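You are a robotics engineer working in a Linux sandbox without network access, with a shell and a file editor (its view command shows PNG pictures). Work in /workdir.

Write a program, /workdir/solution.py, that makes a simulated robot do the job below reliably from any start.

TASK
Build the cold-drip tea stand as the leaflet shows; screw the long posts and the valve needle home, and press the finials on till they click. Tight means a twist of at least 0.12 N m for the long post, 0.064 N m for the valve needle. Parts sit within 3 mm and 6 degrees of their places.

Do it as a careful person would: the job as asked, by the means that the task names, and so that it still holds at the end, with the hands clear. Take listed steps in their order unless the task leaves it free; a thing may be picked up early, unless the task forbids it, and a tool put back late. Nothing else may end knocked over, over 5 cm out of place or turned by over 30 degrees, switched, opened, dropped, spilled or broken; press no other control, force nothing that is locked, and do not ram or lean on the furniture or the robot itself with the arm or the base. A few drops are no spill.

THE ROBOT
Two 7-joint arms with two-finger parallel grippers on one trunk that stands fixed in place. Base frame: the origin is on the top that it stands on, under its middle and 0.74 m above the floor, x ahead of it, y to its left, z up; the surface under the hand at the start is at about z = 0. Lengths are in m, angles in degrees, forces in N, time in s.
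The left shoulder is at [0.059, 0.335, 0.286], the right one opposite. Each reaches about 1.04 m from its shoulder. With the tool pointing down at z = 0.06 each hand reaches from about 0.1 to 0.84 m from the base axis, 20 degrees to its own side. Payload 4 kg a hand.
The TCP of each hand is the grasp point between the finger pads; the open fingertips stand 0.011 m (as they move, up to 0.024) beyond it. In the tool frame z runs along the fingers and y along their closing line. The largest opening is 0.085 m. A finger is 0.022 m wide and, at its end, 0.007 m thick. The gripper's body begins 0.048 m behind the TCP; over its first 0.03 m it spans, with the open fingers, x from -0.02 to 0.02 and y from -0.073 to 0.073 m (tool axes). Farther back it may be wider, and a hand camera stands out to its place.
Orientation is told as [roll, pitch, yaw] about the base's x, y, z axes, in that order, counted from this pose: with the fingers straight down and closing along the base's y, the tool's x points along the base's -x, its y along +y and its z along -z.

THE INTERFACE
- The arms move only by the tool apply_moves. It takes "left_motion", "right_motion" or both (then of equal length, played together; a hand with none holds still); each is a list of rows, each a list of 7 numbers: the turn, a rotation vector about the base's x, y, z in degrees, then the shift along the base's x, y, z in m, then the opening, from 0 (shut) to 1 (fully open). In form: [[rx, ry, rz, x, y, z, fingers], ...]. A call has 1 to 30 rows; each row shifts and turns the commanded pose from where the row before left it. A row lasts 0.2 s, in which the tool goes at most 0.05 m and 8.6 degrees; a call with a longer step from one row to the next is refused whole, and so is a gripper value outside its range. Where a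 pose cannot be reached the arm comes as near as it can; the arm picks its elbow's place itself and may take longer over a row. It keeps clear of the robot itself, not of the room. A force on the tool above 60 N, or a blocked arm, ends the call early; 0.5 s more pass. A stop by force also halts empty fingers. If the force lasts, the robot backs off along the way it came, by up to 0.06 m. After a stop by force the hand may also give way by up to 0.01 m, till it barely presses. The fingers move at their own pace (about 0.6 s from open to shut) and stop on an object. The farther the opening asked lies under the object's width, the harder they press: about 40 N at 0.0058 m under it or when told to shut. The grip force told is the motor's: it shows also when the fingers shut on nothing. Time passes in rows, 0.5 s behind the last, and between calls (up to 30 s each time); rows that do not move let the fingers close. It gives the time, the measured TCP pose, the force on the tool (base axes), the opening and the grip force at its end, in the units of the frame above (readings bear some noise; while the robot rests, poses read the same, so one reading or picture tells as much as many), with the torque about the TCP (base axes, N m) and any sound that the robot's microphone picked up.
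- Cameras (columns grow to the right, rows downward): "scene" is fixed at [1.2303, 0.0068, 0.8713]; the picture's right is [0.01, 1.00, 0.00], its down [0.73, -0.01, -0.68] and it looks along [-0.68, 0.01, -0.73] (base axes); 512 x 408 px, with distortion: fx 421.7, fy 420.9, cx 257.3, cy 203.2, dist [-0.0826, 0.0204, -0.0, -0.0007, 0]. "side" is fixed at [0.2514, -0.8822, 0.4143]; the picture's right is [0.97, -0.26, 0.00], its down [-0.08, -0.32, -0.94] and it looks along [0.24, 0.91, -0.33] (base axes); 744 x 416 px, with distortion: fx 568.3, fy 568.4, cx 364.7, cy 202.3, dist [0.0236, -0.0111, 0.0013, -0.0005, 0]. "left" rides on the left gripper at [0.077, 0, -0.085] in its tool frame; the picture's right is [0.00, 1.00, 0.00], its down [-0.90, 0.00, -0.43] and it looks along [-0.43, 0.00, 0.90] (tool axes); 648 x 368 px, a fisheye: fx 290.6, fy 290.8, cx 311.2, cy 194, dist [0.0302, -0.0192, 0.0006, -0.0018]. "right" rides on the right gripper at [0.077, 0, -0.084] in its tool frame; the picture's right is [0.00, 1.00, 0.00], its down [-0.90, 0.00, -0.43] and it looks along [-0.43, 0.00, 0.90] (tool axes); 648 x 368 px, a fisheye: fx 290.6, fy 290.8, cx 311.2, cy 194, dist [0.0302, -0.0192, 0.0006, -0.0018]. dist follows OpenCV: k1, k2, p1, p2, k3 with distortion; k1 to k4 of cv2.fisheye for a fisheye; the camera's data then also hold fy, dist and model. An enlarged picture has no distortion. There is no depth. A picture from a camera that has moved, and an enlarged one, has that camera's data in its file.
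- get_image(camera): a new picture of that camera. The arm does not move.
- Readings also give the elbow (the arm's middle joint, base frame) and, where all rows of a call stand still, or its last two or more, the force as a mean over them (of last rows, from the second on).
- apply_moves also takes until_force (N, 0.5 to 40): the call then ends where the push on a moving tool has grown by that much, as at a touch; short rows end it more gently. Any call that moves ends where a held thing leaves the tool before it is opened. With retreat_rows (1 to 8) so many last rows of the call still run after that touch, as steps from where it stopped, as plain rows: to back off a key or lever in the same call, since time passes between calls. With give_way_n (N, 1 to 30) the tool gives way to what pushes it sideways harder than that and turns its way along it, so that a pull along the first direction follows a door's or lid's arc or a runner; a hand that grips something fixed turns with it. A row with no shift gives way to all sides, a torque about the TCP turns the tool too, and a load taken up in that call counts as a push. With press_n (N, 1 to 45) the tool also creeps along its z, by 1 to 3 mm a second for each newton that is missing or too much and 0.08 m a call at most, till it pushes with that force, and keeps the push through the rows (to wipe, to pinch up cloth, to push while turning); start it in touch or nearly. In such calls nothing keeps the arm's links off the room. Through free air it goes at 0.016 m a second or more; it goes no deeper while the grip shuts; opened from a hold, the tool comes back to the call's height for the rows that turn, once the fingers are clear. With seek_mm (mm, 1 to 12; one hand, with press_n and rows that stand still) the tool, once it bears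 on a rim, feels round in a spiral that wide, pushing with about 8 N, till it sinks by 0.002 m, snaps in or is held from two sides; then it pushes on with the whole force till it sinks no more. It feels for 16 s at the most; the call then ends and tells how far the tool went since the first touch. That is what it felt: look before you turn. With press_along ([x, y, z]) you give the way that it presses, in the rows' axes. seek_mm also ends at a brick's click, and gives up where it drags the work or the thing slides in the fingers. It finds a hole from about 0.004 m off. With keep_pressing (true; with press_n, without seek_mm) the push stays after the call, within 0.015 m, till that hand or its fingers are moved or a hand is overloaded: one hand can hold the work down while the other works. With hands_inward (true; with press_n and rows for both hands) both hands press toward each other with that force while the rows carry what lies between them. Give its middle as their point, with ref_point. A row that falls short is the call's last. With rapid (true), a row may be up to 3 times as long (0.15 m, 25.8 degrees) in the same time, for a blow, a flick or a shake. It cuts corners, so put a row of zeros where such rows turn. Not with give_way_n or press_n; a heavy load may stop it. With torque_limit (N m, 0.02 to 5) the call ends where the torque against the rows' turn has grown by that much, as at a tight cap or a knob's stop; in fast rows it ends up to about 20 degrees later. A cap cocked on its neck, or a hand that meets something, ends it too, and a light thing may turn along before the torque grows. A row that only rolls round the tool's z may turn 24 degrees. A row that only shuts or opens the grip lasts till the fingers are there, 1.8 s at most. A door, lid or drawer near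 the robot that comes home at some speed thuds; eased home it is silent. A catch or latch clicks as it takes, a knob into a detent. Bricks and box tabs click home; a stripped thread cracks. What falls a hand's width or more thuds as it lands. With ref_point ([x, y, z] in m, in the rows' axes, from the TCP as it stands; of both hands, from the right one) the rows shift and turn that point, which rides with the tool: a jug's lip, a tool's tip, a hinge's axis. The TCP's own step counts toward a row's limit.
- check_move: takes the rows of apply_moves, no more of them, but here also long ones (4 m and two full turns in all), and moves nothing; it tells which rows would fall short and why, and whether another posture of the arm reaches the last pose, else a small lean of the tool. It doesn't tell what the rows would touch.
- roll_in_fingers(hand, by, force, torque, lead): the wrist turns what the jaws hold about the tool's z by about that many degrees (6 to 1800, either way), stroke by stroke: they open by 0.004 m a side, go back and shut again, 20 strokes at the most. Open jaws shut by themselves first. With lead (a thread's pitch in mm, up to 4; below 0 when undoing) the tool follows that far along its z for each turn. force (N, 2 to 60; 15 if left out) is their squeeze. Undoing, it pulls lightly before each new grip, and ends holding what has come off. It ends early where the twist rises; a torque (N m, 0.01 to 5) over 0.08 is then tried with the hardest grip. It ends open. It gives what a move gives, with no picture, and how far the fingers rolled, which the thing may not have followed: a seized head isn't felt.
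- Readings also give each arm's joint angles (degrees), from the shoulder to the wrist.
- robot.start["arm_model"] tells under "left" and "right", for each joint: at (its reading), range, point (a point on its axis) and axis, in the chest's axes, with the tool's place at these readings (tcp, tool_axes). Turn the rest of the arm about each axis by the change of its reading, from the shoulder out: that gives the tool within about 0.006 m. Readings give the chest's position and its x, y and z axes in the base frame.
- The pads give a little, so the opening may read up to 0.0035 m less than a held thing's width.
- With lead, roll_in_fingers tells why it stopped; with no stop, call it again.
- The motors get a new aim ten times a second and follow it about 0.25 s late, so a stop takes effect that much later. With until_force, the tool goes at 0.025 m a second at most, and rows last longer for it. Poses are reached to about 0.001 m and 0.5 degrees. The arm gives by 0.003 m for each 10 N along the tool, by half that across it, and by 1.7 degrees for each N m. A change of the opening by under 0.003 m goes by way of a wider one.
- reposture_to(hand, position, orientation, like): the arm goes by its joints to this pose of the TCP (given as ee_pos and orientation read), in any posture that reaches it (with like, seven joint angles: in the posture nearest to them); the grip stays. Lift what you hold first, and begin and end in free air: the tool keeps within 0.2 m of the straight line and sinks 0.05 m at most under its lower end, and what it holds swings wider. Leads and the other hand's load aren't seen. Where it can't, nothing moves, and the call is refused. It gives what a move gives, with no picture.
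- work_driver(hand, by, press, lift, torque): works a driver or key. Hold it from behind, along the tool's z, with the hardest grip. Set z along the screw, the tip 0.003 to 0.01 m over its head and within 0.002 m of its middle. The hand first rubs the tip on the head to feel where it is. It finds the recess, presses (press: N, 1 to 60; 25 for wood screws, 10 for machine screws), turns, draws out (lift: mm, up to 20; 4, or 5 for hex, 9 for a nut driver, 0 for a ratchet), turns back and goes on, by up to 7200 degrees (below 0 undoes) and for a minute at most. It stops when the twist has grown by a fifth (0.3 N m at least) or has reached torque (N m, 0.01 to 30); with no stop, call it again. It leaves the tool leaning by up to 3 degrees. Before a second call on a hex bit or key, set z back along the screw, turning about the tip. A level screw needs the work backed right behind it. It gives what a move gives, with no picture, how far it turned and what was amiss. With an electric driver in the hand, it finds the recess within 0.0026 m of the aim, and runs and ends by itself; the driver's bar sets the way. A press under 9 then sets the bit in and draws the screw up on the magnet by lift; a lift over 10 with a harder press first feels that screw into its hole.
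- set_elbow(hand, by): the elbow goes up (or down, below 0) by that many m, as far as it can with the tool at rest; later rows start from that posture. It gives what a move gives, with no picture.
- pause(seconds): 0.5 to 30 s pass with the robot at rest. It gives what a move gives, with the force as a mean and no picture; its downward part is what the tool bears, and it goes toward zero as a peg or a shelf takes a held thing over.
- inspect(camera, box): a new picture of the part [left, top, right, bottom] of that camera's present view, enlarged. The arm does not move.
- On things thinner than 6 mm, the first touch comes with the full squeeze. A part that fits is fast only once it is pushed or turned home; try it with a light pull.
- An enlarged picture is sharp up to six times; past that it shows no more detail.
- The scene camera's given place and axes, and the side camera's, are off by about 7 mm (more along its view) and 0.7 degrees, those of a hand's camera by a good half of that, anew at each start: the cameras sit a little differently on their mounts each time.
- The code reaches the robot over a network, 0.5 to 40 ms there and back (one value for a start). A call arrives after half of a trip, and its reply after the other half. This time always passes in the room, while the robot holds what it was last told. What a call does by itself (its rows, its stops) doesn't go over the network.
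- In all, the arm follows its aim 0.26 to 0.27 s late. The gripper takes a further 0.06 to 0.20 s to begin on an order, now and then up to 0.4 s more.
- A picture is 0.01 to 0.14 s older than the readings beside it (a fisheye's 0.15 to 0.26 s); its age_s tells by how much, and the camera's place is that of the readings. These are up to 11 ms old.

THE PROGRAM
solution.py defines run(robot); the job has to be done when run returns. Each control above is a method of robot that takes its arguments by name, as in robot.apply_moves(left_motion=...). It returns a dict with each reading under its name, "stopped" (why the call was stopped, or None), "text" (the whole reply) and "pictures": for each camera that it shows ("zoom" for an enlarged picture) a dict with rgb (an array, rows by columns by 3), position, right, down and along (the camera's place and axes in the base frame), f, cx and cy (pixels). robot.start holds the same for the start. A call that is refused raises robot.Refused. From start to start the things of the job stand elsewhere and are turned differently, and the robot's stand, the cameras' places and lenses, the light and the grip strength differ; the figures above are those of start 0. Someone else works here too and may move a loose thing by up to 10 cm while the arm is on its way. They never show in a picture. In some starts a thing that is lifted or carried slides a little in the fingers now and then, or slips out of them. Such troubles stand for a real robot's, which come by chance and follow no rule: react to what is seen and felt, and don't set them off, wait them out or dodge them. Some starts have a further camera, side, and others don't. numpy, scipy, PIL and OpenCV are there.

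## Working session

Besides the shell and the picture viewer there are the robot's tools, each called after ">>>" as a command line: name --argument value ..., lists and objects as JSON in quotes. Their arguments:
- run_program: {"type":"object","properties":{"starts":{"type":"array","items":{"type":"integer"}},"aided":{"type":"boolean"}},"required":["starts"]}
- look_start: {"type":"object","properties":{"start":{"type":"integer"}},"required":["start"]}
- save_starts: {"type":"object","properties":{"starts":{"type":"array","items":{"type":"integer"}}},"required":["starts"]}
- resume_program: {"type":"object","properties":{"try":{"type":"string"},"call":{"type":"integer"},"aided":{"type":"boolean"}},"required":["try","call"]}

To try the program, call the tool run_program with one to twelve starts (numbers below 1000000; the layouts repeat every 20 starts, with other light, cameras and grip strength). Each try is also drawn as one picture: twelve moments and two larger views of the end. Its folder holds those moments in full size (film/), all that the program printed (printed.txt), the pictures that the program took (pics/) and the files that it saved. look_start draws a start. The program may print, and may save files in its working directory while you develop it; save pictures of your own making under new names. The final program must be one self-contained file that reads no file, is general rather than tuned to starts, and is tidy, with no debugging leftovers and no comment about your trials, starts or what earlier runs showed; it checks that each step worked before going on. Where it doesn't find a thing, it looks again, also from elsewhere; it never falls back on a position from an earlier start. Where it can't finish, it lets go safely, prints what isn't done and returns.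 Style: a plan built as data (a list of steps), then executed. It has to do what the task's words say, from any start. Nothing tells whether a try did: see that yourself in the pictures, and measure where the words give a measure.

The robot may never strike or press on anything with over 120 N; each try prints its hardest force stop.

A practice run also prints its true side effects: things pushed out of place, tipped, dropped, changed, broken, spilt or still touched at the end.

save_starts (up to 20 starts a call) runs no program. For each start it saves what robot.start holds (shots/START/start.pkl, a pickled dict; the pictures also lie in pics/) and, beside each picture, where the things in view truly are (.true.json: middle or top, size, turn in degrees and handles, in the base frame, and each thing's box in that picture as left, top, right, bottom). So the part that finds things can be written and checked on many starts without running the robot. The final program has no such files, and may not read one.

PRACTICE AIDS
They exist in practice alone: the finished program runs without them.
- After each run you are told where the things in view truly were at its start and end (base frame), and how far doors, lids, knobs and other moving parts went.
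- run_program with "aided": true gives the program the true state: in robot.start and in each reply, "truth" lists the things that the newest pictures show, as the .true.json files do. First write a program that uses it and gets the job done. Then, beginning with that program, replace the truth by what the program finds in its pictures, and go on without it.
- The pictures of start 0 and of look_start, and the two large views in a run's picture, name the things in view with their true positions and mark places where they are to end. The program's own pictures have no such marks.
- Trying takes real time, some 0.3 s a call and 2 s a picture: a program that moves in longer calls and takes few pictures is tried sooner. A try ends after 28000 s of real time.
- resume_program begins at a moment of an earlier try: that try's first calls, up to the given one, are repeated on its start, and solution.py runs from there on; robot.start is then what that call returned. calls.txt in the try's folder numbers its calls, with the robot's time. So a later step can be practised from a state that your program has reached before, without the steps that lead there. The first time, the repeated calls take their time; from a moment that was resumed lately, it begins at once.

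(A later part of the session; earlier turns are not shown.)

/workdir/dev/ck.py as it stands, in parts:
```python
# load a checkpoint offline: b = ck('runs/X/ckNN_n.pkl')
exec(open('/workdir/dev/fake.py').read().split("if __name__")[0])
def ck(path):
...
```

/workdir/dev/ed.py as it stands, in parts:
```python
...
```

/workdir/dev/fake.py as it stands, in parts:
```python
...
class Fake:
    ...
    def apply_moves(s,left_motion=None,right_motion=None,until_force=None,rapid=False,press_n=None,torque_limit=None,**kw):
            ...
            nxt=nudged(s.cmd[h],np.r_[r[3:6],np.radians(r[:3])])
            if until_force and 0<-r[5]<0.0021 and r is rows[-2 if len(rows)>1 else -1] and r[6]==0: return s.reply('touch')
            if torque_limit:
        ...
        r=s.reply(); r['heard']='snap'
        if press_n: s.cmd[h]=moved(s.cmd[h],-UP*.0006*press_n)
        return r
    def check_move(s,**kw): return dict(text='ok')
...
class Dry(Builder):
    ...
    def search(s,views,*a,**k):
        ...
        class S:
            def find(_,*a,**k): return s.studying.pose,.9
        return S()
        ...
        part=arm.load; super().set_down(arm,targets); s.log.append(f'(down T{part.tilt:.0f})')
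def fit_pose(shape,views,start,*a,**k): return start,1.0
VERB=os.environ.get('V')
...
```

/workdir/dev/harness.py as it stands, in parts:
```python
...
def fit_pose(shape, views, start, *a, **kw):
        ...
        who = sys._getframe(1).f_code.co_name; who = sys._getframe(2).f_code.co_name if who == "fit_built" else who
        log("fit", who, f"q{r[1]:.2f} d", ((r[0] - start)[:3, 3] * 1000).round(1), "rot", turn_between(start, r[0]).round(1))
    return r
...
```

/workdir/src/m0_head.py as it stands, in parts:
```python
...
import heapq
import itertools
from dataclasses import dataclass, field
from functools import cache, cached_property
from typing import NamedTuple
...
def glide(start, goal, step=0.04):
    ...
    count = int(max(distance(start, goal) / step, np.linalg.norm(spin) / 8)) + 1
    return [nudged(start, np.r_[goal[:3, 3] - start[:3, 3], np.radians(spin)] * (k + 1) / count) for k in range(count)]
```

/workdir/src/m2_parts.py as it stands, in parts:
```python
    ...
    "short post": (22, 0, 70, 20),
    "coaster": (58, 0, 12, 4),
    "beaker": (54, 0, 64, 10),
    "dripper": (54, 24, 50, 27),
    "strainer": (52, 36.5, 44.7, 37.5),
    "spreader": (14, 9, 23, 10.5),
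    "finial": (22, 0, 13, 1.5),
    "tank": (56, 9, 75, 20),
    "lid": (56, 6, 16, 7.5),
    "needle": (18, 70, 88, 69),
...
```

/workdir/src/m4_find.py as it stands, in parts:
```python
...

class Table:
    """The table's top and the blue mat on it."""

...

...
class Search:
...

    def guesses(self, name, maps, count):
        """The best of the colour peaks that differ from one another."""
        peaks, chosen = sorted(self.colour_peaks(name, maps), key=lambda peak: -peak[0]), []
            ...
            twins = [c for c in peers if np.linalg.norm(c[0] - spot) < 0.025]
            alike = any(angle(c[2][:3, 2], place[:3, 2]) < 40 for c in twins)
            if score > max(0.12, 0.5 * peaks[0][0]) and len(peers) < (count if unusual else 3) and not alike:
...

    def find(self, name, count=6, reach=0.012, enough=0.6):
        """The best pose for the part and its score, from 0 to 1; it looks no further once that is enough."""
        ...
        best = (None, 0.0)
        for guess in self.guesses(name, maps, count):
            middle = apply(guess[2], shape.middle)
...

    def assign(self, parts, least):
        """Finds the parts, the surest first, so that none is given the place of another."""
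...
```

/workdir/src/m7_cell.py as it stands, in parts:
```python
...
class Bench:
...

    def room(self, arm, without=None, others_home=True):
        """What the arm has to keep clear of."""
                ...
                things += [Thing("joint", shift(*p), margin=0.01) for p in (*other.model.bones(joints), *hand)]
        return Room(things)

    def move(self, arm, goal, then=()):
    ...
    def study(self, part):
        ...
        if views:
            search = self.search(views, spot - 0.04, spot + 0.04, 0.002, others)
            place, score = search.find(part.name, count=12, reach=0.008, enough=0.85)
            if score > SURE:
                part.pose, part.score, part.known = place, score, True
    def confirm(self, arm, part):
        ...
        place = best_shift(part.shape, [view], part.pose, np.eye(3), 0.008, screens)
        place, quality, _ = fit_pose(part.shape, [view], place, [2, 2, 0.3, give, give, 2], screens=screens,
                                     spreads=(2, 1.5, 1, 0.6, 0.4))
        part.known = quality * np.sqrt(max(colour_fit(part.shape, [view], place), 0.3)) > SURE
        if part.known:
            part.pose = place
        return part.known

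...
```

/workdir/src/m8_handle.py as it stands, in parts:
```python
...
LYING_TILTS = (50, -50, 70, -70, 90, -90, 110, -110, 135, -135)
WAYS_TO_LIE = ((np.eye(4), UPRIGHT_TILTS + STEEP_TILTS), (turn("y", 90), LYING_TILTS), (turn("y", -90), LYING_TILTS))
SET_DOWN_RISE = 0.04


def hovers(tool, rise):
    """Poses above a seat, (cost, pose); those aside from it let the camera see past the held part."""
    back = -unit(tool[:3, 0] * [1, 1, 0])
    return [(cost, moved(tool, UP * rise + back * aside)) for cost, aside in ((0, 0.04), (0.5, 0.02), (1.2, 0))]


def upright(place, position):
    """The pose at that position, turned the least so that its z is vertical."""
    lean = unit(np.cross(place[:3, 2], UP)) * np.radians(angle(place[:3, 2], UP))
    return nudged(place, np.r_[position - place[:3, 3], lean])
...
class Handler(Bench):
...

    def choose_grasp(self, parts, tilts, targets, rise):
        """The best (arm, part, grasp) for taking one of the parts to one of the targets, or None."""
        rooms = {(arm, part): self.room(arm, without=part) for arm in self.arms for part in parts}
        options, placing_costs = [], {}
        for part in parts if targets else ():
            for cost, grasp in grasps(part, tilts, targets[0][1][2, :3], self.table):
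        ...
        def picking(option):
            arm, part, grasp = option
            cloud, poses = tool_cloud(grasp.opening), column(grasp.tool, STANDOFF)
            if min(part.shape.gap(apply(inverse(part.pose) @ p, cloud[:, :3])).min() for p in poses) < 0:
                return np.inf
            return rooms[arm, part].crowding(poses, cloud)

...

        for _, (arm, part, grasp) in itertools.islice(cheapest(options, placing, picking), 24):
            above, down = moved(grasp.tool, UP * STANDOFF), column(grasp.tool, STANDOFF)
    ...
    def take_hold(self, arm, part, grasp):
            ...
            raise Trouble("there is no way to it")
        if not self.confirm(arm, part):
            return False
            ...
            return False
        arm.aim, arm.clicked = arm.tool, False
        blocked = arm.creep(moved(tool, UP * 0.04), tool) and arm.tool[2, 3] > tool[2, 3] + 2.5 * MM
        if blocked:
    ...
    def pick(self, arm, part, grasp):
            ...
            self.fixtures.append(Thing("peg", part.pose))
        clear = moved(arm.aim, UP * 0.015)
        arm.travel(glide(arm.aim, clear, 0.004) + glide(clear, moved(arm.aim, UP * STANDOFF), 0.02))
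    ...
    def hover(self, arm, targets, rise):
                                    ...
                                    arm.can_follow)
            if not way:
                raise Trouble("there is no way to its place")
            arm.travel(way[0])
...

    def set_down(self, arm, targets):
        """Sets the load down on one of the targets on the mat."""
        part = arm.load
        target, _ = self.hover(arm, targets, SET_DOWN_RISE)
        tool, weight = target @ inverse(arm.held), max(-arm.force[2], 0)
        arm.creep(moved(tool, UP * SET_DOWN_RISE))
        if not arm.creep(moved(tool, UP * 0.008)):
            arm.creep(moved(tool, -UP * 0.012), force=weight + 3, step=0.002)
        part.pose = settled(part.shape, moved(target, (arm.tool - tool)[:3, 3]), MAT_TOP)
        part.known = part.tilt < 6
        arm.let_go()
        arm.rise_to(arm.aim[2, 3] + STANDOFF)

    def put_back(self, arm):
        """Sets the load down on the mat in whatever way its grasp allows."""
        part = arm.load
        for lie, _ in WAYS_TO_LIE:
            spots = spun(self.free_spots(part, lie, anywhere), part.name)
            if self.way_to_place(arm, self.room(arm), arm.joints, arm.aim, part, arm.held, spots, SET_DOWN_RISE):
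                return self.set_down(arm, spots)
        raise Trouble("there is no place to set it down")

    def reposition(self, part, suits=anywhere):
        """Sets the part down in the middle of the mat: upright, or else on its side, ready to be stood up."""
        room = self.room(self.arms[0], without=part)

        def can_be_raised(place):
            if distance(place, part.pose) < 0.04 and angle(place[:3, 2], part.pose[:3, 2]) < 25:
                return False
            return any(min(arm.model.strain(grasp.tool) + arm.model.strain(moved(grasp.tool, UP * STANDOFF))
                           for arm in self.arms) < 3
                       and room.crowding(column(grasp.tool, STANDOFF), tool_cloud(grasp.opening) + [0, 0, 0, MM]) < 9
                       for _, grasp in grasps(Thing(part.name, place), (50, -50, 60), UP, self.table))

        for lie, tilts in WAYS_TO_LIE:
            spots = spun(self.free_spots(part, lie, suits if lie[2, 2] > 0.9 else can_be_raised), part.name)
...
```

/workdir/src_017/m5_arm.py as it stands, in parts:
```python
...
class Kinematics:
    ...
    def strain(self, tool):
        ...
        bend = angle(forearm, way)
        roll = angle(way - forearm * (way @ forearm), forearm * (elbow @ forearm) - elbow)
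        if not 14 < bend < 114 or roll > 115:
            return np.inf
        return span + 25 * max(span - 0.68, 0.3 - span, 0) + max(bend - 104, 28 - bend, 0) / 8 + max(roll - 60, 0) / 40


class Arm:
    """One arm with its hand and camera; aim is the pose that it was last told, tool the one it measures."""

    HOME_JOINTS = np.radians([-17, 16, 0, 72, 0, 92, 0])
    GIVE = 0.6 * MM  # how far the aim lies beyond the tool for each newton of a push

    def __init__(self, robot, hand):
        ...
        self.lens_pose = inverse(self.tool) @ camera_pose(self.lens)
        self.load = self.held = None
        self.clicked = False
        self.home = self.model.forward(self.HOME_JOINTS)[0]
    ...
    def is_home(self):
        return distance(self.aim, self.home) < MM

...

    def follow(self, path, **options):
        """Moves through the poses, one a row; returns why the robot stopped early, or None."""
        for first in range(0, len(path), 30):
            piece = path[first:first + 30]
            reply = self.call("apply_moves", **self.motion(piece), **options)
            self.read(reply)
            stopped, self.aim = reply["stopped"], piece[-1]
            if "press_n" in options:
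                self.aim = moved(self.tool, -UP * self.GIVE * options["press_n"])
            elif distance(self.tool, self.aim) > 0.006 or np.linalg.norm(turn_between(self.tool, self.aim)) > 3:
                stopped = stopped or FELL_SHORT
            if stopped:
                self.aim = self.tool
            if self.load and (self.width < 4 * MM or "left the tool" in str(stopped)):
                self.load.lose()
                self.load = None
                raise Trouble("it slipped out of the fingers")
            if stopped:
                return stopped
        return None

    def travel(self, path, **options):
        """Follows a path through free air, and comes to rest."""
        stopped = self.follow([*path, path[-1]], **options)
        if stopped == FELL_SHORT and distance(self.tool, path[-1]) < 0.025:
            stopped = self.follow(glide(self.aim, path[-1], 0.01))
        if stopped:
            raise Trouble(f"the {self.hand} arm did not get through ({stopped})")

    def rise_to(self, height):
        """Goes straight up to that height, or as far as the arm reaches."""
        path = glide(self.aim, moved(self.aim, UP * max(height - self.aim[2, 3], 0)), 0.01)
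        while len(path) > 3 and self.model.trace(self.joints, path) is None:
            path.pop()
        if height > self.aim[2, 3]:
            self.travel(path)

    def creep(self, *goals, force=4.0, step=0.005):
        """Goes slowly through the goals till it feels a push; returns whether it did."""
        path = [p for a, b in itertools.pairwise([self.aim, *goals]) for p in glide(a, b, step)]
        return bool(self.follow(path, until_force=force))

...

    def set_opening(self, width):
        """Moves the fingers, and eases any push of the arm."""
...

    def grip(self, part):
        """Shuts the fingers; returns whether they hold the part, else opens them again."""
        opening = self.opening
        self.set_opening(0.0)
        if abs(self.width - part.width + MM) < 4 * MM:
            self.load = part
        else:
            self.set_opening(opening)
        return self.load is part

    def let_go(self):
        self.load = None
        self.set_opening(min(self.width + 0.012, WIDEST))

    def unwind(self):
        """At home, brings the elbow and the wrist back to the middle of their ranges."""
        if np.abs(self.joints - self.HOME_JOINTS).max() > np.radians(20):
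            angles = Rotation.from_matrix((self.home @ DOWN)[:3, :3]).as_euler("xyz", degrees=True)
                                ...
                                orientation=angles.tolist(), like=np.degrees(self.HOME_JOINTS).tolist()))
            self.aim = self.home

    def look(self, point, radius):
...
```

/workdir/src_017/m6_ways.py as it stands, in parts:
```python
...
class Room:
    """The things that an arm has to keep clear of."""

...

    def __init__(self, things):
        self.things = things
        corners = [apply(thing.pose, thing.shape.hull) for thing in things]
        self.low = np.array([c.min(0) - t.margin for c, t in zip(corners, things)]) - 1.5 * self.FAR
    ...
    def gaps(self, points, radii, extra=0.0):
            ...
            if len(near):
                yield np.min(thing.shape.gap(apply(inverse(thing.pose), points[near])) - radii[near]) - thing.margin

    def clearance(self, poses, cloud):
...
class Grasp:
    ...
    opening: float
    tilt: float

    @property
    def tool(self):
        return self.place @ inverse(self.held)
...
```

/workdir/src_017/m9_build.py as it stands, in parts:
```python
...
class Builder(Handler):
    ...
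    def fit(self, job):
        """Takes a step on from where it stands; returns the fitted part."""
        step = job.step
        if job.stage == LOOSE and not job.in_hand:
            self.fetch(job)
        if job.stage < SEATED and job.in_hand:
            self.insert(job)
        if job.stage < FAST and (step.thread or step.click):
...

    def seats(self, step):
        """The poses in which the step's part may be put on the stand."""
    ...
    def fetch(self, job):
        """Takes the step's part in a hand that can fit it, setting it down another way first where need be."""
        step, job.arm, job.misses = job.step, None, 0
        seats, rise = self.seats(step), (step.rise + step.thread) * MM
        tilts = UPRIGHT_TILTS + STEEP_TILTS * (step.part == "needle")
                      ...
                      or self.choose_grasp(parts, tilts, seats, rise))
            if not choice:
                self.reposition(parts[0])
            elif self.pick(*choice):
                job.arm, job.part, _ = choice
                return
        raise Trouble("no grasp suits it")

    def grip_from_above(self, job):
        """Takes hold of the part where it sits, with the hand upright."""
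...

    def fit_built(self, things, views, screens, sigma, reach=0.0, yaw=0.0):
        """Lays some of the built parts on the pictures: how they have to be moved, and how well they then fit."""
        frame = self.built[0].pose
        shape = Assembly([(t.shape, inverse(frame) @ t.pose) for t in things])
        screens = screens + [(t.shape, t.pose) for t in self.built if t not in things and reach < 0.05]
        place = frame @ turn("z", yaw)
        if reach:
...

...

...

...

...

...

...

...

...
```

```bash
cd /workdir && cat > /tmp/e.py <<'E'
exec(open('/workdir/dev/ed.py').read())
# ---- poses
sub('m0','''    return [nudged(start, np.r_[goal[:3, 3] - start[:3, 3], np.radians(spin)] * (k + 1) / count) for k in range(count)]
''','''    return [nudged(start, np.r_[goal[:3, 3] - start[:3, 3], np.radians(spin)] * (k + 1) / count) for k in range(count)]


def glide_through(poses, step):
    return [p for a, b in itertools.pairwise(poses) for p in glide(a, b, step)]
''')
sub('m0','import itertools\n','import itertools\nfrom collections import Counter\n')
# ---- grips
for a,b in (('(58, 0, 12, 4)','(58, 0, 12, 5.5)'),('(54, 24, 50, 27)','(54, 24, 50, 29)'),('44.7, 37.5)','44.7, 39)'),('(14, 9, 23, 10.5)','(14, 9, 23, 11.5)'),('(22, 0, 13, 1.5)','(22, 0, 13, 4)'),('(56, 6, 16, 7.5)','(56, 6, 16, 8.5)')):
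    sub('m2',a,b)
# ---- arm
sub('m5','''        roll = angle(way - forearm * (way @ forearm), forearm * (elbow @ forearm) - elbow)
        if not 14 < bend < 114 or roll > 115:
            return np.inf
        return span + 25 * max(span - 0.68, 0.3 - span, 0) + max(bend - 104, 28 - bend, 0) / 8 + max(roll - 60, 0) / 40
''','''        roll = angle(way - forearm * (way @ forearm), forearm * (elbow @ forearm) - elbow)
        spin = angle(tool[:3, 0], forearm - way * (way @ forearm))
        if not 14 < bend < 114 or roll > 115:
            return np.inf
        return (span + 25 * max(span - 0.68, 0.3 - span, 0) + max(bend - 104, 28 - bend, 0) / 8
                + max(roll - 60, 0) / 40 + max(spin - 125, 0) / 25)
''')
sub('m5','''    """One arm with its hand and camera; aim is the pose that it was last told, tool the one it measures."""''',
 '''    """One arm with its hand and camera; tool is the pose that it measures, aim the one it has with nothing pushing."""''')
sub('m5','''    GIVE = 0.6 * MM  # how far''','''    GIVE = 0.35 * MM  # how far''')
sub('m5','''        self.load = self.held = None
''','''        self.load = self.held = self.gripped_at = None
''')
sub('m5','distance(self.aim, self.home) < MM','distance(self.aim, self.home) < 5 * MM')
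s=open('/workdir/src/m5_arm.py').read()
a=s.index('    def follow(self'); b=s.index('    def rise_to(')
s=s[:a]+'''    def follow(self, path, **options):
        """Moves through the poses, one a row; returns why the robot stopped early, or None."""
        for first in range(0, len(path), 30):
            stopped = self.play(path[first:first + 30], **options)
            astray = distance(self.tool, self.aim) > 0.007 or np.linalg.norm(turn_between(self.tool, self.aim)) > 3
            if astray and not stopped and "press_n" not in options:
                stopped = self.play(glide(self.aim, self.tool)[:30]) or FELL_SHORT
            if stopped:
                return stopped
        return None

    def play(self, path, **options):
        """The same for a path that takes one call."""
        reply = self.call("apply_moves", **self.motion(path), **options)
        self.read(reply)
        stopped = reply["stopped"]
        if stopped and "on the row's line" in stopped:
            self.aim = min(glide_through([self.aim, *path], 0.4 * MM), key=lambda p: distance(p, self.tool))
        elif stopped:
            self.aim = self.tool
        elif "press_n" in options:
            self.aim = moved(path[-1], UP * (self.tool[2, 3] - path[-1][2, 3] - self.GIVE * self.force[2]))
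        else:
            self.aim = path[-1]
        if self.load and (self.width < 4 * MM or "left the tool" in str(stopped)):
            self.load.lose()
            self.load = None
            raise Trouble("it slipped out of the fingers")
        return stopped

    def travel(self, path, **options):
        """Follows a path through free air, and comes to rest."""
        stopped = self.follow([*path, path[-1]], **options)
        if stopped and (stopped != FELL_SHORT or distance(self.tool, path[-1]) > 0.012):
            raise Trouble(f"the {self.hand} arm did not get through ({stopped})")
        self.aim = self.tool

'''+s[b:]
a=s.index('    def set_opening('); b=s.index('    def unwind(')
s=s[:a]+'''    def grip(self, part):
        """Shuts the fingers; returns whether they hold the part, else opens them again."""
        opening, self.opening = self.opening, 0.0
        self.follow([self.aim] * 2)
        if abs(self.width - part.width + MM) < 4 * MM:
            self.load, self.gripped_at = part, self.tool
        else:
            self.let_go(opening)
        return self.load is part

    def let_go(self, opening=None):
        """Opens the fingers, and eases any push of the arm."""
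        self.load, self.opening = None, opening or min(self.width + 0.012, WIDEST)
        self.follow([self.tool] * 2)
        self.aim = self.tool

'''+s[b:]
open('/workdir/src/m5_arm.py','w').write(s)
sub('m5','''        path = [p for a, b in itertools.pairwise([self.aim, *goals]) for p in glide(a, b, step)]
        return bool(self.follow(path, until_force=force))''','''        return bool(self.follow(glide_through([self.aim, *goals], step), until_force=force))''')
sub('m5','''            self.aim = self.home
''','''            self.aim = self.tool
''')
# ---- room slack
sub('m6','''    """The things that an arm has to keep clear of."""''','''    """The things that an arm has to keep clear of; it may come nearer to them by slack."""''')
sub('m6','''    def __init__(self, things):
        self.things = things
''','''    def __init__(self, things, slack=0.0):
        self.things, self.slack = things, slack
''')
sub('m6','''                yield np.min(thing.shape.gap(apply(inverse(thing.pose), points[near])) - radii[near]) - thing.margin
''','''                gaps = thing.shape.gap(apply(inverse(thing.pose), points[near])) - radii[near]
                yield gaps.min() - thing.margin + self.slack
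''')
sub('m6','''    tilt: float

''','''    tilt: float
    from_home: bool = False  # whether the arm has to set out from home

''')
sub('m7','''    def room(self, arm, without=None, others_home=True):''','''    def room(self, arm, without=None, others_home=True, slack=0.0):''')
sub('m7','''        return Room(things)
''','''        return Room(things, slack)
''')
E
python3 /tmp/e.py; grep -n "set_opening" src/*.py dev/harness.py dev/fake.py
cat > dev/t30.py <<'E'
# check_fit views: present and absent parts
exec(open('/workdir/dev/lib.py').read())
import re,collections
def check_views(run):
    out=[]; cur=None; step=None
    for l in open(f'/workdir/runs/{run}/log.txt'):
        m=re.match(r'\[ *(\d+) +[\d.]+\] +(.*)',l)
        if not m: continue
        n,t=int(m[1]),m[2]
        if t.startswith('> check_fit'): cur=dict(views=[],stage=int(re.search(r'st(\d)',t)[1]))
        elif cur is not None and t.startswith('look'): cur['views'].append(n)
        elif cur is not None and t.startswith('< check_fit'):
            cur['ok']='TROUBLE' not in t; out.append(cur); cur=None
    return out
if __name__=='__main__':
  R=collections.defaultdict(list)
  for run in sorted(os.path.basename(p) for p in glob.glob(f'/workdir/runs/{sys.argv[1]}_start*')):
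    D=run_views(run)
    for c in check_views(run):
        if not c['views']: continue
        d=D[c['views'][0]]; v=load_view(run,d); k=d['built']
        things=[Thing(n,p) for n,p in d['things'] if n in GRIPS]; built=things[len(things)-k:]
        plinth=built[0].pose; step=PLAN[k]; screens=[(t.shape,t.pose) for t in built]
        T=d['truth']['things'] if isinstance(d['truth'],dict) else d['truth']
        for tag,st in (('present',step),('absent',PLAN[min(k+1,len(PLAN)-1)])):
            if tag=='absent':
                if k+1>=len(PLAN): continue
                screens=screens+[(SHAPES[step.part],plinth@step.seat)]
            sh=SHAPES[st.part]; start=moved(plinth@st.seat,UP*st.thread*MM*(c['stage']<4))
            f=fit_pose(sh,[v],start,[2,2,1,3,3,1],screens=screens)
            sits=distance(f.place,start)<3*MM and angle(f.place[:3,2],UP)<6
            R[st.part,tag].append(f"{f.quality:.2f}/{colour_fit(sh,[v],f.place):.2f}/{f.length*1000:.0f}"+('' if sits else '!'))
  for k in sorted(R): print(*k,':',*R[k])
E
OMP_NUM_THREADS=1 python3 dev/t30.py 017
```

```text
beaker absent : 0.11/0.00/390 0.16/0.00/388 0.12/0.00/385 0.15/0.00/409 0.17/0.00/385 0.16/0.00/401
beaker present : 0.90/0.27/390 0.87/0.48/379 0.93/0.36/405 0.89/0.11/400 0.90/0.26/385 0.86/0.54/381
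coaster absent : 0.50/0.73/217 0.45/0.77/218 0.42/0.03/220 0.90/0.53/191 0.88/0.81/214 0.54/0.79/222 0.73/0.79/205 0.52/0.73/212 0.43/0.72/218 0.71/0.83/205 0.82/0.80/194 0.71/0.86/215 0.49/0.73/208
coaster present : 0.95/0.72/207 0.99/0.37/178 0.97/0.66/186 0.71/0.61/225 0.97/0.24/220 0.98/0.76/183
dripper absent : 0.23/0.00/385 0.20/0.00/401 0.26/0.00/378 0.32/0.00/377 0.29/0.00/370 0.20/0.00/383
dripper present : 0.90/0.56/408 0.88/0.59/415 0.91/0.55/402 0.88/0.56/410 0.94/0.59/408 0.91/0.59/406
finial absent : 0.01/0.09/88 0.15/0.14/104 0.12/0.13/99 0.02/0.04/90 0.00/0.00/0 0.00/0.04/97 0.16/0.07/115 0.29/0.09/98 0.00/0.00/0 0.00/0.07/101 0.16/0.11/108
finial present : 0.86/0.78/77 0.90/0.67/71 0.95/0.62/84 0.94/0.69/72 0.88/0.69/77 0.88/0.74/78 0.93/0.68/71 0.89/0.72/84 0.92/0.74/77
lid absent : 0.45/0.09/237 0.47/0.03/235 0.31/0.04/227 0.46/0.02/232 0.50/0.04/230 0.38/0.20/231 0.32/0.13/231 0.40/0.22/229 0.46/0.19/237 0.48/0.13/229 0.43/0.19/232
lid present : 0.96/0.59/223 0.93/0.60/247 0.97/0.48/224
long post absent : 0.03/0.24/246 0.02/0.25/246 0.01/0.26/140 0.04/0.13/251 0.02/0.22/248 0.00/0.26/176 0.00/0.04/53 0.20/0.38/244 0.01/0.23/250 0.00/0.08/49
long post present : 0.95/0.59/114 0.31/0.53/117 0.40/0.61/118 0.36/0.61/117 0.40/0.61/109 0.32/0.63/119 0.19/0.65/109 0.10/0.63/124 0.04/0.72/119 0.05/0.76/126 0.03/0.76/121 0.14/0.69/116 0.15/0.70/117 0.94/0.49/124 0.36/0.48/128 0.32/0.69/119 0.92/0.51/112 0.94/0.59/116 0.92/0.47/122 0.87/0.69/111 0.95/0.47/117 0.95/0.39/167 0.46/0.60/120
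needle absent : 0.19/0.07/86 0.27/0.03/89 0.21/0.08/77 0.22/0.04/89
needle present : 0.85/0.72/84 0.93/0.75/84 0.73/0.75/90 0.73/0.75/86 0.96/0.72/85 0.17/0.06/77 0.19/0.06/87 0.21/0.07/81 0.23/0.06/85 0.19/0.08/87 0.26/0.08/84
shelf absent : 0.12/0.25/608 0.32/0.20/715 0.17/0.32/595 0.33/0.28/648 0.11/0.29/622 0.20/0.18/569 0.11/0.23/642 0.09/0.27/586 0.15/0.30/574 0.35/0.32/736 0.13/0.29/626 0.33/0.22/646
shelf present : 0.96/0.62/687 0.90/0.68/681 0.92/0.73/679 0.96/0.69/684 0.98/0.70/676 0.99/0.69/690 0.75/0.79/689! 1.00/0.73/676 0.96/0.82/695 0.95/0.82/680 0.98/0.63/689 0.99/0.64/687
short post absent : 0.04/0.00/175 0.01/0.00/187 0.11/0.14/187 0.03/0.01/101 0.13/0.01/175 0.05/0.00/218 0.09/0.03/181 0.01/0.09/210 0.11/0.02/190 0.00/0.01/88 0.02/0.01/162 0.00/0.00/180
short post present : 0.96/0.60/114 0.97/0.59/112 0.96/0.58/117 1.00/0.70/114 0.93/0.56/120 0.98/0.61/123 0.99/0.53/113 1.00/0.68/113 1.00/0.65/111 0.92/0.62/123 0.98/0.72/124 0.97/0.66/121
spreader absent : 0.26/0.00/196 0.20/0.00/195 0.28/0.00/206 0.44/0.00/194 0.30/0.00/184 0.23/0.00/192
spreader present : 1.00/0.87/186 1.00/0.86/197 0.99/0.86/199 0.97/0.86/200 0.40/0.81/199 0.98/0.87/204
strainer absent : 0.69/0.31/290 0.64/0.21/287 0.28/0.16/304 0.66/0.20/300 0.72/0.14/289 0.23/0.24/300
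strainer present : 0.91/0.59/301 0.83/0.70/276 0.69/0.75/303 0.93/0.68/291 0.83/0.67/293 0.80/0.69/295
tank absent : 0.14/0.00/623 0.14/0.00/629 0.20/0.01/418 0.14/0.06/598
tank present : 0.83/0.15/508 0.86/0.16/550 0.87/0.20/501 0.84/0.24/536
```

```bash
cd /workdir && cat > /tmp/e.py <<'E'
exec(open('/workdir/dev/ed.py').read())
s=open('/workdir/src/m9_build.py').read()
a=s.index('    def fit_built('); b=s.index('    def measure_seat(')
s=s[:a]+'''    def fit_built(self, things, views, screens, sigma, reach=0.0, yaw=0.0):
        """Lays some of the built parts on the pictures; the fit's place tells how they have to be moved."""
        frame = self.built[0].pose
        shape = Assembly([(t.shape, inverse(frame) @ t.pose) for t in things])
        screens = screens + [(t.shape, t.pose) for t in self.built if t not in things and reach < 0.05]
        place = frame @ turn("z", yaw)
        if reach:
            place = best_shift(shape, views, place, np.eye(3), reach, screens, steps=max(8, int(reach / 0.005)))
        fit = fit_pose(shape, views, place, sigma, screens=screens,
                       spreads=[s for s in (3, 2, 1.5, 1, 0.6, 0.4) if s < 1.6 * sigma[0]])
        return fit._replace(place=standing([*fit.place[:2, 3], MAT_TOP], heading(fit.place)) @ inverse(frame))

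    def search_built(self, things, views, screens, reach, yaw):
        """The same where they may have been shifted by up to reach and turned by up to yaw."""
        fits = (self.fit_built(things, views, screens, [3, 3, 0.3, 0, 0, 3], reach, degrees)
                for degrees in range(-yaw, yaw + 1, 5))
        return max(fits, key=lambda fit: fit.evidence)

    def move_stand(self, motion):
        for thing in self.built:
            thing.pose = motion @ thing.pose

    def measure_stand(self, job, view, screens):
        """Brings the place of all that is built up to date, and looks for it anew if it is not seen there."""
        frame = [t for t in self.built if t.name in FRAME]
        fit = self.fit_built(frame, [view], screens, [1.5, 1.5, 0.3, 0, 0, 0.4])
        if fit.quality < 0.7:
            wider = self.search_built(frame, [view], screens, 0.02, 10)
            fit = wider if wider.quality > max(fit.quality + 0.15, 0.55) else fit
        if fit.quality > 0.45:
            self.move_stand(fit.place)
        elif not job.stand_checked:
            job.stand_checked = True
            views = self.views(job.arm, self.built[0].middle, 0.25, [(0.5, 0), (0.5, 80)], job.arm.azimuth)
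            if views:
                fit = self.search_built(self.built, views, [], 0.12, 30)
                if fit.quality > 0.5:
                    self.move_stand(fit.place)
            raise Trouble("the stand was not seen in its place")

'''+s[b:]
open('/workdir/src/m9_build.py','w').write(s)
sub('m9','motion, quality = self.fit_built([thing]','motion, quality, _ = self.fit_built([thing]')
E
python3 /tmp/e.py
cat > dev/t31.py <<'E'
# measure_stand on the views of a batch
exec(open('/workdir/dev/lib.py').read())
import re,collections,types,time
rng=np.random.default_rng(0)
for run in sorted(os.path.basename(p) for p in glob.glob(f'/workdir/runs/{sys.argv[1]}_start*'))[int(sys.argv[2])::2]:
    D=run_views(run); line=run[-3:]+': '; sim=''; t0=time.time()
    ns=[int(m[1]) for m in re.finditer(r'< measure_stand job\S+ \S+ \S+ view(\d+)',open(f'/workdir/runs/{run}/log.txt').read())]
    for n in ns:
        d=D[n]; v=load_view(run,d); k=d['built']
        things=[Thing(n_,p) for n_,p in d['things'] if n_ in GRIPS]; built=things[len(things)-k:]
        T=d['truth']['things'] if isinstance(d['truth'],dict) else d['truth']; T=[t for t in T if t['name']=='stand plinth']
        step=PLAN[k]; screens=[(SHAPES[step.part],d['tool']@d['held'] if d['load'] else built[0].pose@step.seat)]
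        b=Builder.__new__(Builder); b.built=built; job=Job(step,stand_checked=True)
        frame=[t for t in built if t.name in FRAME]
        q0=b.fit_built(frame,[v],screens,[1.5,1.5,.3,0,0,.4]).quality
        b.measure_stand(job,v,screens); P=built[0].pose
        e=np.linalg.norm(P[:2,3]-T[0]['centre'][:2])*1000 if T else -1; a=(heading(P)-T[0]['yaw']+90)%180-90 if T else 0
        line+=f"{q0*100:.0f}"+(f"[{n} e{e:.1f} a{a:.0f}]" if e>2.5 or abs(a)>1.5 else '')+' '
        if len(sys.argv)>3:
            off,yaw=rng.uniform(-12,12,2)*MM,rng.uniform(-10,10)
            M=shift(*P[:3,3])@shift(*off)@turn('z',yaw)@shift(*-P[:3,3]); b.move_stand(M)
            q1=b.fit_built(frame,[v],screens,[1.5,1.5,.3,0,0,.4]).quality
            b.measure_stand(job,v,screens); e=distance(built[0].pose,P)*1000; a=(heading(built[0].pose)-heading(P)+90)%180-90
            sim+=f"{q1*100:.0f}"+(f"[{n} e{e:.1f} a{a:.0f}]" if e>1.5 or abs(a)>1 else '')+' '
    print(line,f'{time.time()-t0:.0f}s'); print('   sim',sim,flush=True)
E
OMP_NUM_THREADS=1 python3 dev/t31.py 017 0 sim > /tmp/a.txt 2>&1 & OMP_NUM_THREADS=1 python3 dev/t31.py 017 1 sim; wait; cat /tmp/a.txt
```

```text
101: 94 68 51 53 58 88 80 84 59 69 89 81 78 84 77 75 77 87[386 e2.6 a-0] 54 46 65 58 68 73 60 68 81 64 62 63 58 53 63  71s
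   sim 21 13 37 14 12 15 21 13 15 17 17 15 9 23 22 10 13 14 31[437 e9.3 a-1] 16 18 32[467 e5.2 a3] 14[476 e1.6 a1] 11 10 17 17 27[568 e0.7 a6] 18 11 12 20[632 e14.5 a9] 12[640 e14.1 a8] 
103: 94 10 36 34 36 44 39 41 43 40  9s
   sim 19 15 36 8 17 24 21 26 25 16 
107:  0s
   sim 
111: 92 96 94 95 72 91  4s
   sim 28 19 17 6 17 13 
119: 92 93 91 31 52 95 96 95 79 95 87 82 87 86 80 73 73 73 60 81 69 73 68 77 83 86 81[687 e2.7 a0] 69 73[707 e2.7 a0] 78[715 e2.5 a0] 74 70 71 73 69[750 e2.8 a0]  65s
   sim 18 11 26 11 17 13 18 12 13 17 11 12 11 5 5 9 12 16 12[563 e8.6 a-6] 9 39 6[591 e8.2 a-9] 15 15 17 12 17 23 22 15 11 11 10 11 12 
100: 95 46 90 78  2s
   sim 20 13 31 8 
102: 86 59 77 44 65 85 80 73 63 91 79 85 91 83 81 84 87[302 e2.5 a0] 84 64 69 67 54  30s
   sim 11 27 26 12[177 e2.5 a1] 32 5 27 36 21 22[242 e2.1 a-0] 29 16 16 14 4 11[293 e1.6 a0] 10 19 16[320 e12.8 a-3] 18 21 20[350 e3.4 a10] 
106: 95 47 91 44[263 e2.8 a-0] 80 96 85 91 82 92 90 85 83 89 89 89 87 77 52[567 e2.9 a-1] 73[576 e2.7 a-0] 76 86 83 66 70 85 83 71 70 49 66 76 74  58s
   sim 10 45 20 12 13 12 8 17 9 13 13 17 12 16 11 16 13 18 24 19 10 9[593 e4.0 a-2] 16 15 13 18 11 11[707 e11.0 a-1] 16 12[724 e7.2 a7] 15 18 18 
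108: 95 34 76 34 94 91 87 91 79 38 79 84 81 81 85 83 75 78 80 79 78 96 85 91 76 81 77 58 74 43 59 74[478 e3.4 a0]  52s
   sim 7 16 25 12 30 15 15 12 28 15 8 11 4 11 13 8 13 21 12 23 20 15[342 e13.5 a6] 26 6 23[391 e2.4 a0] 18 17 15[416 e1.6 a-0] 21 37[461 e3.9 a1] 17 8 
115: 94 78 91 91 86 92 86 95 88 97 65 79 75 83 79 64 75 68 75 75 82 83 82 77 66 16[515 e1.3 a-5] 14[527 e1.3 a-5] 12[539 e1.3 a-5]  45s
   sim 14 19 17 22 25 36 12 16 13[258 e11.3 a6] 22 19 16 6 4 13 5 10 6 26 11 24[367 e3.4 a-3] 21 14 20 18 13[515 e12.1 a8] 14[527 e8.6 a4] 11[539 e9.8 a4] 
```

```bash
cd /workdir && cat > /tmp/e.py <<'E'
exec(open('/workdir/dev/ed.py').read())
sub('m9','if fit.quality > 0.45:\n            self.move_stand','if fit.quality > 0.4:\n            self.move_stand')
# ---- search: thorough for small parts
sub('m4','''    def guesses(self, name, maps, count):
        """The best of the colour peaks that differ from one another."""''','''    def guesses(self, name, maps, count, apart):
        """The best of the colour peaks, so many degrees apart where they are on the same spot."""''')
sub('m4','place[:3, 2]) < 40 for c in twins','place[:3, 2]) < apart for c in twins')
sub('m4','''    def find(self, name, count=6, reach=0.012, enough=0.6):''','''    def find(self, name, count=6, apart=40, reach=0.012, enough=0.6):''')
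sub('m4','self.guesses(name, maps, count):','self.guesses(name, maps, count, apart):')
sub('m4','''    def assign(self, parts, least):''','''    def study(self, name):
        """The same for close views; for a small part, nearly every way to lie is tried."""
        count, apart = (60, 10) if SHAPES[name].reach < 0.03 else (12, 40)
        return self.find(name, count, apart, reach=0.008, enough=0.8)

    def assign(self, parts, least):''')
sub('m7','''            search = self.search(views, spot - 0.04, spot + 0.04, 0.002, others)
            place, score = search.find(part.name, count=12, reach=0.008, enough=0.85)
''','''            place, score = self.search(views, spot - 0.04, spot + 0.04, 0.002, others).study(part.name)
''')
# ---- handler
sub('m8','''WAYS_TO_LIE = ((np.eye(4), UPRIGHT_TILTS + STEEP_TILTS), (turn("y", 90), LYING_TILTS), (turn("y", -90), LYING_TILTS))
SET_DOWN_RISE = 0.04
''','''SET_DOWN_RISE = 0.04
GRASP_SLACK = 2 * MM  # how far a real grasp may differ from the planned one


def ways_to_lie(part):
    """The axes with which the part may be set down, each with the hand's leans from the part's axis.

    The plinth is heavy, so the hand leans for it, which spares the shoulder.
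    """
    ways = [(np.eye(4), (20, -20) if part.name == "plinth" else UPRIGHT_TILTS + STEEP_TILTS)]
    return ways + [(turn("y", tilt), LYING_TILTS) for tilt in (90, -90) if part.tilt > 45]
''')
sub('m8','''    def choose_grasp(self, parts, tilts, targets, rise):''','''    def way_for_load(self, arm, targets, rise):
        """The same for what the arm holds now."""
        return self.way_to_place(arm, self.room(arm, slack=GRASP_SLACK), arm.joints, arm.aim, arm.load, arm.held,
                                 targets, rise, arm.can_follow)

    def choose_grasp(self, parts, tilts, targets, rise):''')
sub('m8','''        options, placing_costs = [], {}
''','''        options, placing_costs, dead_ends = [], {}, Counter()
''')
sub('m8','''            cloud, poses = tool_cloud(grasp.opening), column(grasp.tool, STANDOFF)
            if min(''','''            cloud, poses = tool_cloud(grasp.opening), column(grasp.tool, STANDOFF)
            if dead_ends[arm, grasp.tilt] > 3:
                return np.inf
            if min(''')
s=open('/workdir/src/m8_handle.py').read()
a=s.index('        for _, (arm, part, grasp) in itertools.islice(cheapest(options, placing, picking), 24):'); b=s.index('        if not self.confirm(arm, part):')
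s=s[:a]+'''        def leads_there(arm, part, grasp, joints, start):
            above, down = moved(grasp.tool, UP * STANDOFF), column(grasp.tool, STANDOFF)
            route = self.room(arm).route(arm.model, joints, start, above, tool_cloud(grasp.opening), down + down[::-1])
            return route and self.way_to_place(arm, rooms[arm, part], route[1], above, part, grasp.held, targets, rise)

        for _, (arm, part, grasp) in itertools.islice(cheapest(options, placing, picking), 24):
            if leads_there(arm, part, grasp, arm.joints, arm.aim):
                return arm, part, grasp
            if not arm.is_home() and leads_there(arm, part, grasp, arm.HOME_JOINTS, arm.home):
                return arm, part, replace(grasp, from_home=True)
            dead_ends[arm, grasp.tilt] += 1
        return None

    def take_hold(self, arm, part, grasp):
        """Closes the fingers on the part; returns False where a closer look calls for another grasp."""
        self.make_way_for(arm)
        if grasp.from_home:
            self.park(arm)
        arm.opening, spin = grasp.opening, inverse(part.pose) @ grasp.place
        if not self.move(arm, moved(grasp.tool, UP * STANDOFF), column(grasp.tool, STANDOFF)):
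            self.park(arm)
            raise Trouble("there is no way to it")
'''+s[b:]
a=s.index('        clear = moved(arm.aim, UP * 0.015)'); b=s.index('            if not way:\n')
s=s[:a]+'''        clear = moved(arm.aim, UP * 0.012)
        inward = self.room_inward(arm, clear) if part.name == "plinth" else 0
        arm.travel(glide(arm.aim, clear, 0.004)
                   + glide_through([clear, moved(clear, inward), moved(arm.aim, inward + UP * STANDOFF)], 0.02))
        return True

    def room_inward(self, arm, start):
        """The shift by which the load can be drawn towards the shoulder, where the arm lifts more."""
        room, cloud = self.room(arm), arm.cloud() + [0, 0, 0, 4 * MM]
        way = (arm.model.shoulder - start[:3, 3]) * [1, 1, 0]
        shifts = [unit(way) * d for d in np.arange(0.01, np.linalg.norm(way) - 0.6, 0.01)]
        free = itertools.takewhile(lambda s: room.crowding(column(moved(start, s), STANDOFF), cloud) < np.inf, shifts)
        return [np.zeros(3), *free][-1]

    def hover(self, arm, targets, rise):
        """Carries the load near one of the targets and measures it there; returns that target and the picture."""
        shape = arm.load.shape
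        for _ in range(2):
            held, way = arm.held, self.way_for_load(arm, targets, rise)
'''+s[b:]
a=s.index('    def set_down('); b=s.index('    def reposition(')
s=s[:a]+'''    def set_down(self, arm, targets):
        """Sets the load down on one of the targets on the mat."""
        part = arm.load
        target, _ = self.hover(arm, targets, SET_DOWN_RISE)
        tool = target @ inverse(arm.held)
        arm.creep(moved(tool, UP * SET_DOWN_RISE))
        part.pose = settled(part.shape, moved(target, self.lower(arm, tool) - tool[:3, 3]), MAT_TOP)
        part.known = part.tilt < 6 and part.name != "finial"

    def lower(self, arm, tool):
        """Lowers the load till it rests, about where the hand is at that pose; returns where the hand let go."""
        weight = max(-arm.force[2], 0)
        if not arm.creep(moved(tool, UP * 0.008)):
            arm.creep(moved(tool, -UP * 0.012), force=weight + 3, step=0.002)
        position = arm.tool[:3, 3]
        arm.let_go()
        arm.rise_to(position[2] + STANDOFF)
        return position

    def put_back(self, arm):
        """Sets the load down on the mat in whatever way its grasp allows, or else where it was taken from."""
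        part, above = arm.load, moved(arm.gripped_at, UP * STANDOFF)
        for lie, _ in ways_to_lie(part):
            spots = spun(self.free_spots(part, lie, anywhere), part.name)
            if self.way_for_load(arm, spots, SET_DOWN_RISE):
                return self.set_down(arm, spots)
        if distance(arm.aim, arm.gripped_at) > STANDOFF and not self.move(arm, above):
            raise Trouble("there is no place to set it down")
        part.pose, part.known = arm.gripped_at @ arm.held, False
        self.lower(arm, arm.gripped_at)

'''+s[b:]
open('/workdir/src/m8_handle.py','w').write(s)
sub('m8','for lie, tilts in WAYS_TO_LIE:','for lie, tilts in ways_to_lie(part):')
sub('m8','''        arm.aim, arm.clicked = arm.tool, False
''','''        arm.clicked = False
''')
sub('m0','import dataclass, field','import dataclass, field, replace')
E
python3 /tmp/e.py; sed -n 95,135p src/m8_handle.py
```

```text
            if key not in placing_costs:
                best = self.placings(arm, rooms[arm, part], part, grasp.held, targets, rise)
                placing_costs[key] = next(best, (np.inf,))[0]
            return placing_costs[key]

        def leads_there(arm, part, grasp, joints, start):
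            above, down = moved(grasp.tool, UP * STANDOFF), column(grasp.tool, STANDOFF)
            route = self.room(arm).route(arm.model, joints, start, above, tool_cloud(grasp.opening), down + down[::-1])
            return route and self.way_to_place(arm, rooms[arm, part], route[1], above, part, grasp.held, targets, rise)

        for _, (arm, part, grasp) in itertools.islice(cheapest(options, placing, picking), 24):
            if leads_there(arm, part, grasp, arm.joints, arm.aim):
                return arm, part, grasp
            if not arm.is_home() and leads_there(arm, part, grasp, arm.HOME_JOINTS, arm.home):
                return arm, part, replace(grasp, from_home=True)
            dead_ends[arm, grasp.tilt] += 1
        return None

    def take_hold(self, arm, part, grasp):
        """Closes the fingers on the part; returns False where a closer look calls for another grasp."""
        self.make_way_for(arm)
        if grasp.from_home:
            self.park(arm)
        arm.opening, spin = grasp.opening, inverse(part.pose) @ grasp.place
        if not self.move(arm, moved(grasp.tool, UP * STANDOFF), column(grasp.tool, STANDOFF)):
            self.park(arm)
            raise Trouble("there is no way to it")
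        if not self.confirm(arm, part):
            return False
        tool = part.pose @ spin @ inverse(grasp.held)
        if self.room(arm, without=part).crowding(column(tool, STANDOFF), tool_cloud(grasp.opening)) == np.inf:
            return False
        arm.clicked = False
        blocked = arm.creep(moved(tool, UP * 0.04), tool) and arm.tool[2, 3] > tool[2, 3] + 2.5 * MM
        if blocked:
            self.feel_pegs(arm)
        if blocked or not arm.grip(part):
            arm.rise_to(tool[2, 3] + STANDOFF)
            part.known = False
            raise Trouble("the fingers met something" if blocked else "the fingers did not close on it")
        arm.held = inverse(arm.tool) @ part.pose @ spin
```

```bash
cd /workdir && cat > /tmp/e.py <<'E'
exec(open('/workdir/dev/ed.py').read())
sub('m4','''class Table:
''','''def certainty(shape, views, fit):
    """How surely the views show the shape where it was fitted, by its edges and its colours."""
    return fit.quality * np.sqrt(max(colour_fit(shape, views, fit.place), 0.3))


class Table:
''')
sub('m7','''        place, quality, _ = fit_pose(part.shape, [view], place, [2, 2, 0.3, give, give, 2], screens=screens,
                                     spreads=(2, 1.5, 1, 0.6, 0.4))
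        part.known = quality * np.sqrt(max(colour_fit(part.shape, [view], place), 0.3)) > SURE
        if part.known:
            part.pose = place
''','''        fit = fit_pose(part.shape, [view], place, [2, 2, 0.3, give, give, 2], screens=screens,
                       spreads=(2, 1.5, 1, 0.6, 0.4))
        part.known = certainty(part.shape, [view], fit) > SURE
        if part.known:
            part.pose = fit.place
''')
sub('m9','''        step = job.step
        if job.stage == LOOSE and not job.in_hand:
''','''        step = job.step
        if job.stage == LOOSE and job.part and not job.part.score:
            self.look_for_lost(job)
        if job.stage == LOOSE and not job.in_hand:
''')
sub('m9','''    def seats(self, step):''','''    def look_for_lost(self, job):
        """Looks over the table for the part; if it is not there, it may have fallen onto its seat."""
        self.take_stock()
        for part in self.loose:
            if part.name == job.step.part and not part.score:
                job.arm, job.part, job.stage = min(self.arms, key=Arm.is_home), part, OVER_SEAT

    def seats(self, step):''')
sub('m9','''            if not choice:
                self.reposition(parts[0])
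            elif self.pick(*choice):
                job.arm, job.part, _ = choice
                return
''','''            if not choice:
                job.arm = None
                self.reposition(parts[0])
                continue
            job.arm, job.part, _ = choice
            if self.pick(*choice):
                return
''')
sub('m9','''        step, job.arm, job.misses = job.step, None, 0
''','''        step, job.misses, job.turned = job.step, 0, 0
''')
s=open('/workdir/src/m9_build.py').read()
a=s.index('    def click_home('); b=s.index('def run(robot)')
s=s[:a]+'''    def click_home(self, job):
        """Presses the part harder and harder till it has clicked; if none is heard, tries it with a light pull."""
        arm = job.arm
        for force in (12, 25, 40):
            if not arm.clicked:
                arm.press(force)
        if not arm.clicked:
            arm.follow(glide(arm.aim, arm.tool, 0.005))
            if not arm.creep(moved(arm.aim, UP * job.step.rise * MM), force=6, step=0.002):
                job.stage, job.misses = OVER_SEAT, 2
                raise Trouble("it does not click")
        job.stage = FAST

    def check_fit(self, job):
        """Takes the hand away and looks whether the part sits in its place; where in doubt, from more sides."""
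        arm, step, part, shape = job.arm, job.step, job.part, job.part.shape
        if arm.load:
            arm.let_go()
        part.pose, part.score = self.seats(step)[0][1], 1.0
        top = apply(part.pose, UP * shape.height)
        arm.rise_to(top[2] + 0.07)
        views = self.views(arm, top, 0.11, [(0.16, 0)], arm.azimuth) or [arm.look(top, 0.11)]
        seat, screens = self.measure_seat(job, views[0], part.pose), [(t.shape, t.pose) for t in self.built]

        def sits(place):
            screwed_in = np.clip(seat[2, 3] - place[2, 3], 0, step.thread * MM * (job.stage == THREADED))
            return distance(moved(place, UP * screwed_in), seat) < 3 * MM and angle(place[:3, 2], UP) < 6

        fit = fit_pose(shape, views, seat, [2, 2, 1, 3, 3, 1], screens=screens)
        if job.stage < SEATED or certainty(shape, views, fit) < SURE or not sits(fit.place):
            views += self.views(arm, top, 0.11, [(0.2, 70), (0.2, -70)], arm.azimuth)
            raised = moved(seat, UP * max(step.depth, 3) * MM / 2)
            starts = [seat, moved(seat, UP * step.depth * MM),
                      *(tipped(shape, raised, axis, lean) for axis in "xy" for lean in (12, -12))]
            fit = max((fit_pose(shape, views, start, [3, 3, 3, 6, 6, 2], screens=screens) for start in starts),
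                      key=lambda fit: fit.quality + 0.15 * sits(fit.place))
        sure = certainty(shape, views, fit)
        fitted = sure > SURE and sits(fit.place)
        felt = job.stage == FAST or (job.stage == THREADED and sure > SURE) or (job.stage >= SEATED and 0.25 < sure <= SURE)
        if fitted or felt:
            part.pose = moved(seat, (fit.place - seat)[:3, 3] * [1, 1, 0] * fitted)
            return
        job.stage, part.pose, part.known = LOOSE, fit.place, True
        if sure <= SURE:
            part.lose()
        raise Trouble("it does not sit right" if part.known else "it is not in its place")


'''+s[b:]
open('/workdir/src/m9_build.py','w').write(s)
sub('m9','''        felt = job.stage == FAST or (job.stage == THREADED and sure > SURE) or (job.stage >= SEATED and 0.25 < sure <= SURE)
''','''        felt = {SEATED: 0.25 < sure <= SURE, THREADED: sure > 0.25, FAST: True}.get(job.stage)
''')
sub('dev/harness.py'.join(['/workdir/','']),'''r[1]:.2f} d"''','''r[1]:.2f} d"''')
sub('/workdir/dev/fake.py','def fit_pose(shape,views,start,*a,**k): return start,1.0','def fit_pose(shape,views,start,*a,**k): return Fit(start,1.0,1.0)\ndef certainty(*a): return 1.0')
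sub('/workdir/dev/fake.py','def find(_,*a,**k): return s.studying.pose,.9','def study(_,*a,**k): return s.studying.pose,.9')
sub('/workdir/dev/fake.py',"return s.reply('touch')","""return s.reply("on the row's line")""")
sub('/workdir/dev/fake.py',"        if press_n: s.cmd[h]=moved(s.cmd[h],-UP*.0006*press_n)\n","")
E
python3 /tmp/e.py; awk 'length>120{print FILENAME": "FNR}' src/*.py
(OMP_NUM_THREADS=1 python3 dev/fake.py 0 1 2 3 4 5 6 7 8 9 > /tmp/f0.txt 2>&1 &); OMP_NUM_THREADS=1 timeout 560 python3 dev/fake.py 10 11 12 13 14 15 16 17 18 19 > /tmp/f1.txt 2>&1; cat /tmp/f0.txt /tmp/f1.txt
```

```text
0 views 6 c3 c3 c3 c3 long :L long :L coast:L20 (down T0) coast:L beake:L shelf:L dripp:L strai:L20 sprea:L short:L short:L shelf:R finia:L finia:L tank:L needl:L20 needl:L lid:L | robot 703s calls 314 pics 76 rep 1 q7 -96..97 cpu 22s
10 views 6 c3 c3 c3 c3 long :L long :L coast:L beake:R shelf:R dripp:L strai:R sprea:L short:L short:L-90 (down T90) short:L60 (down T0) short:R shelf:L finia:L-30 finia:L tank:L needl:L10 needl:L lid:L10 | robot 776s calls 339 pics 84 rep 3 q7 -102..97 cpu 49s
```

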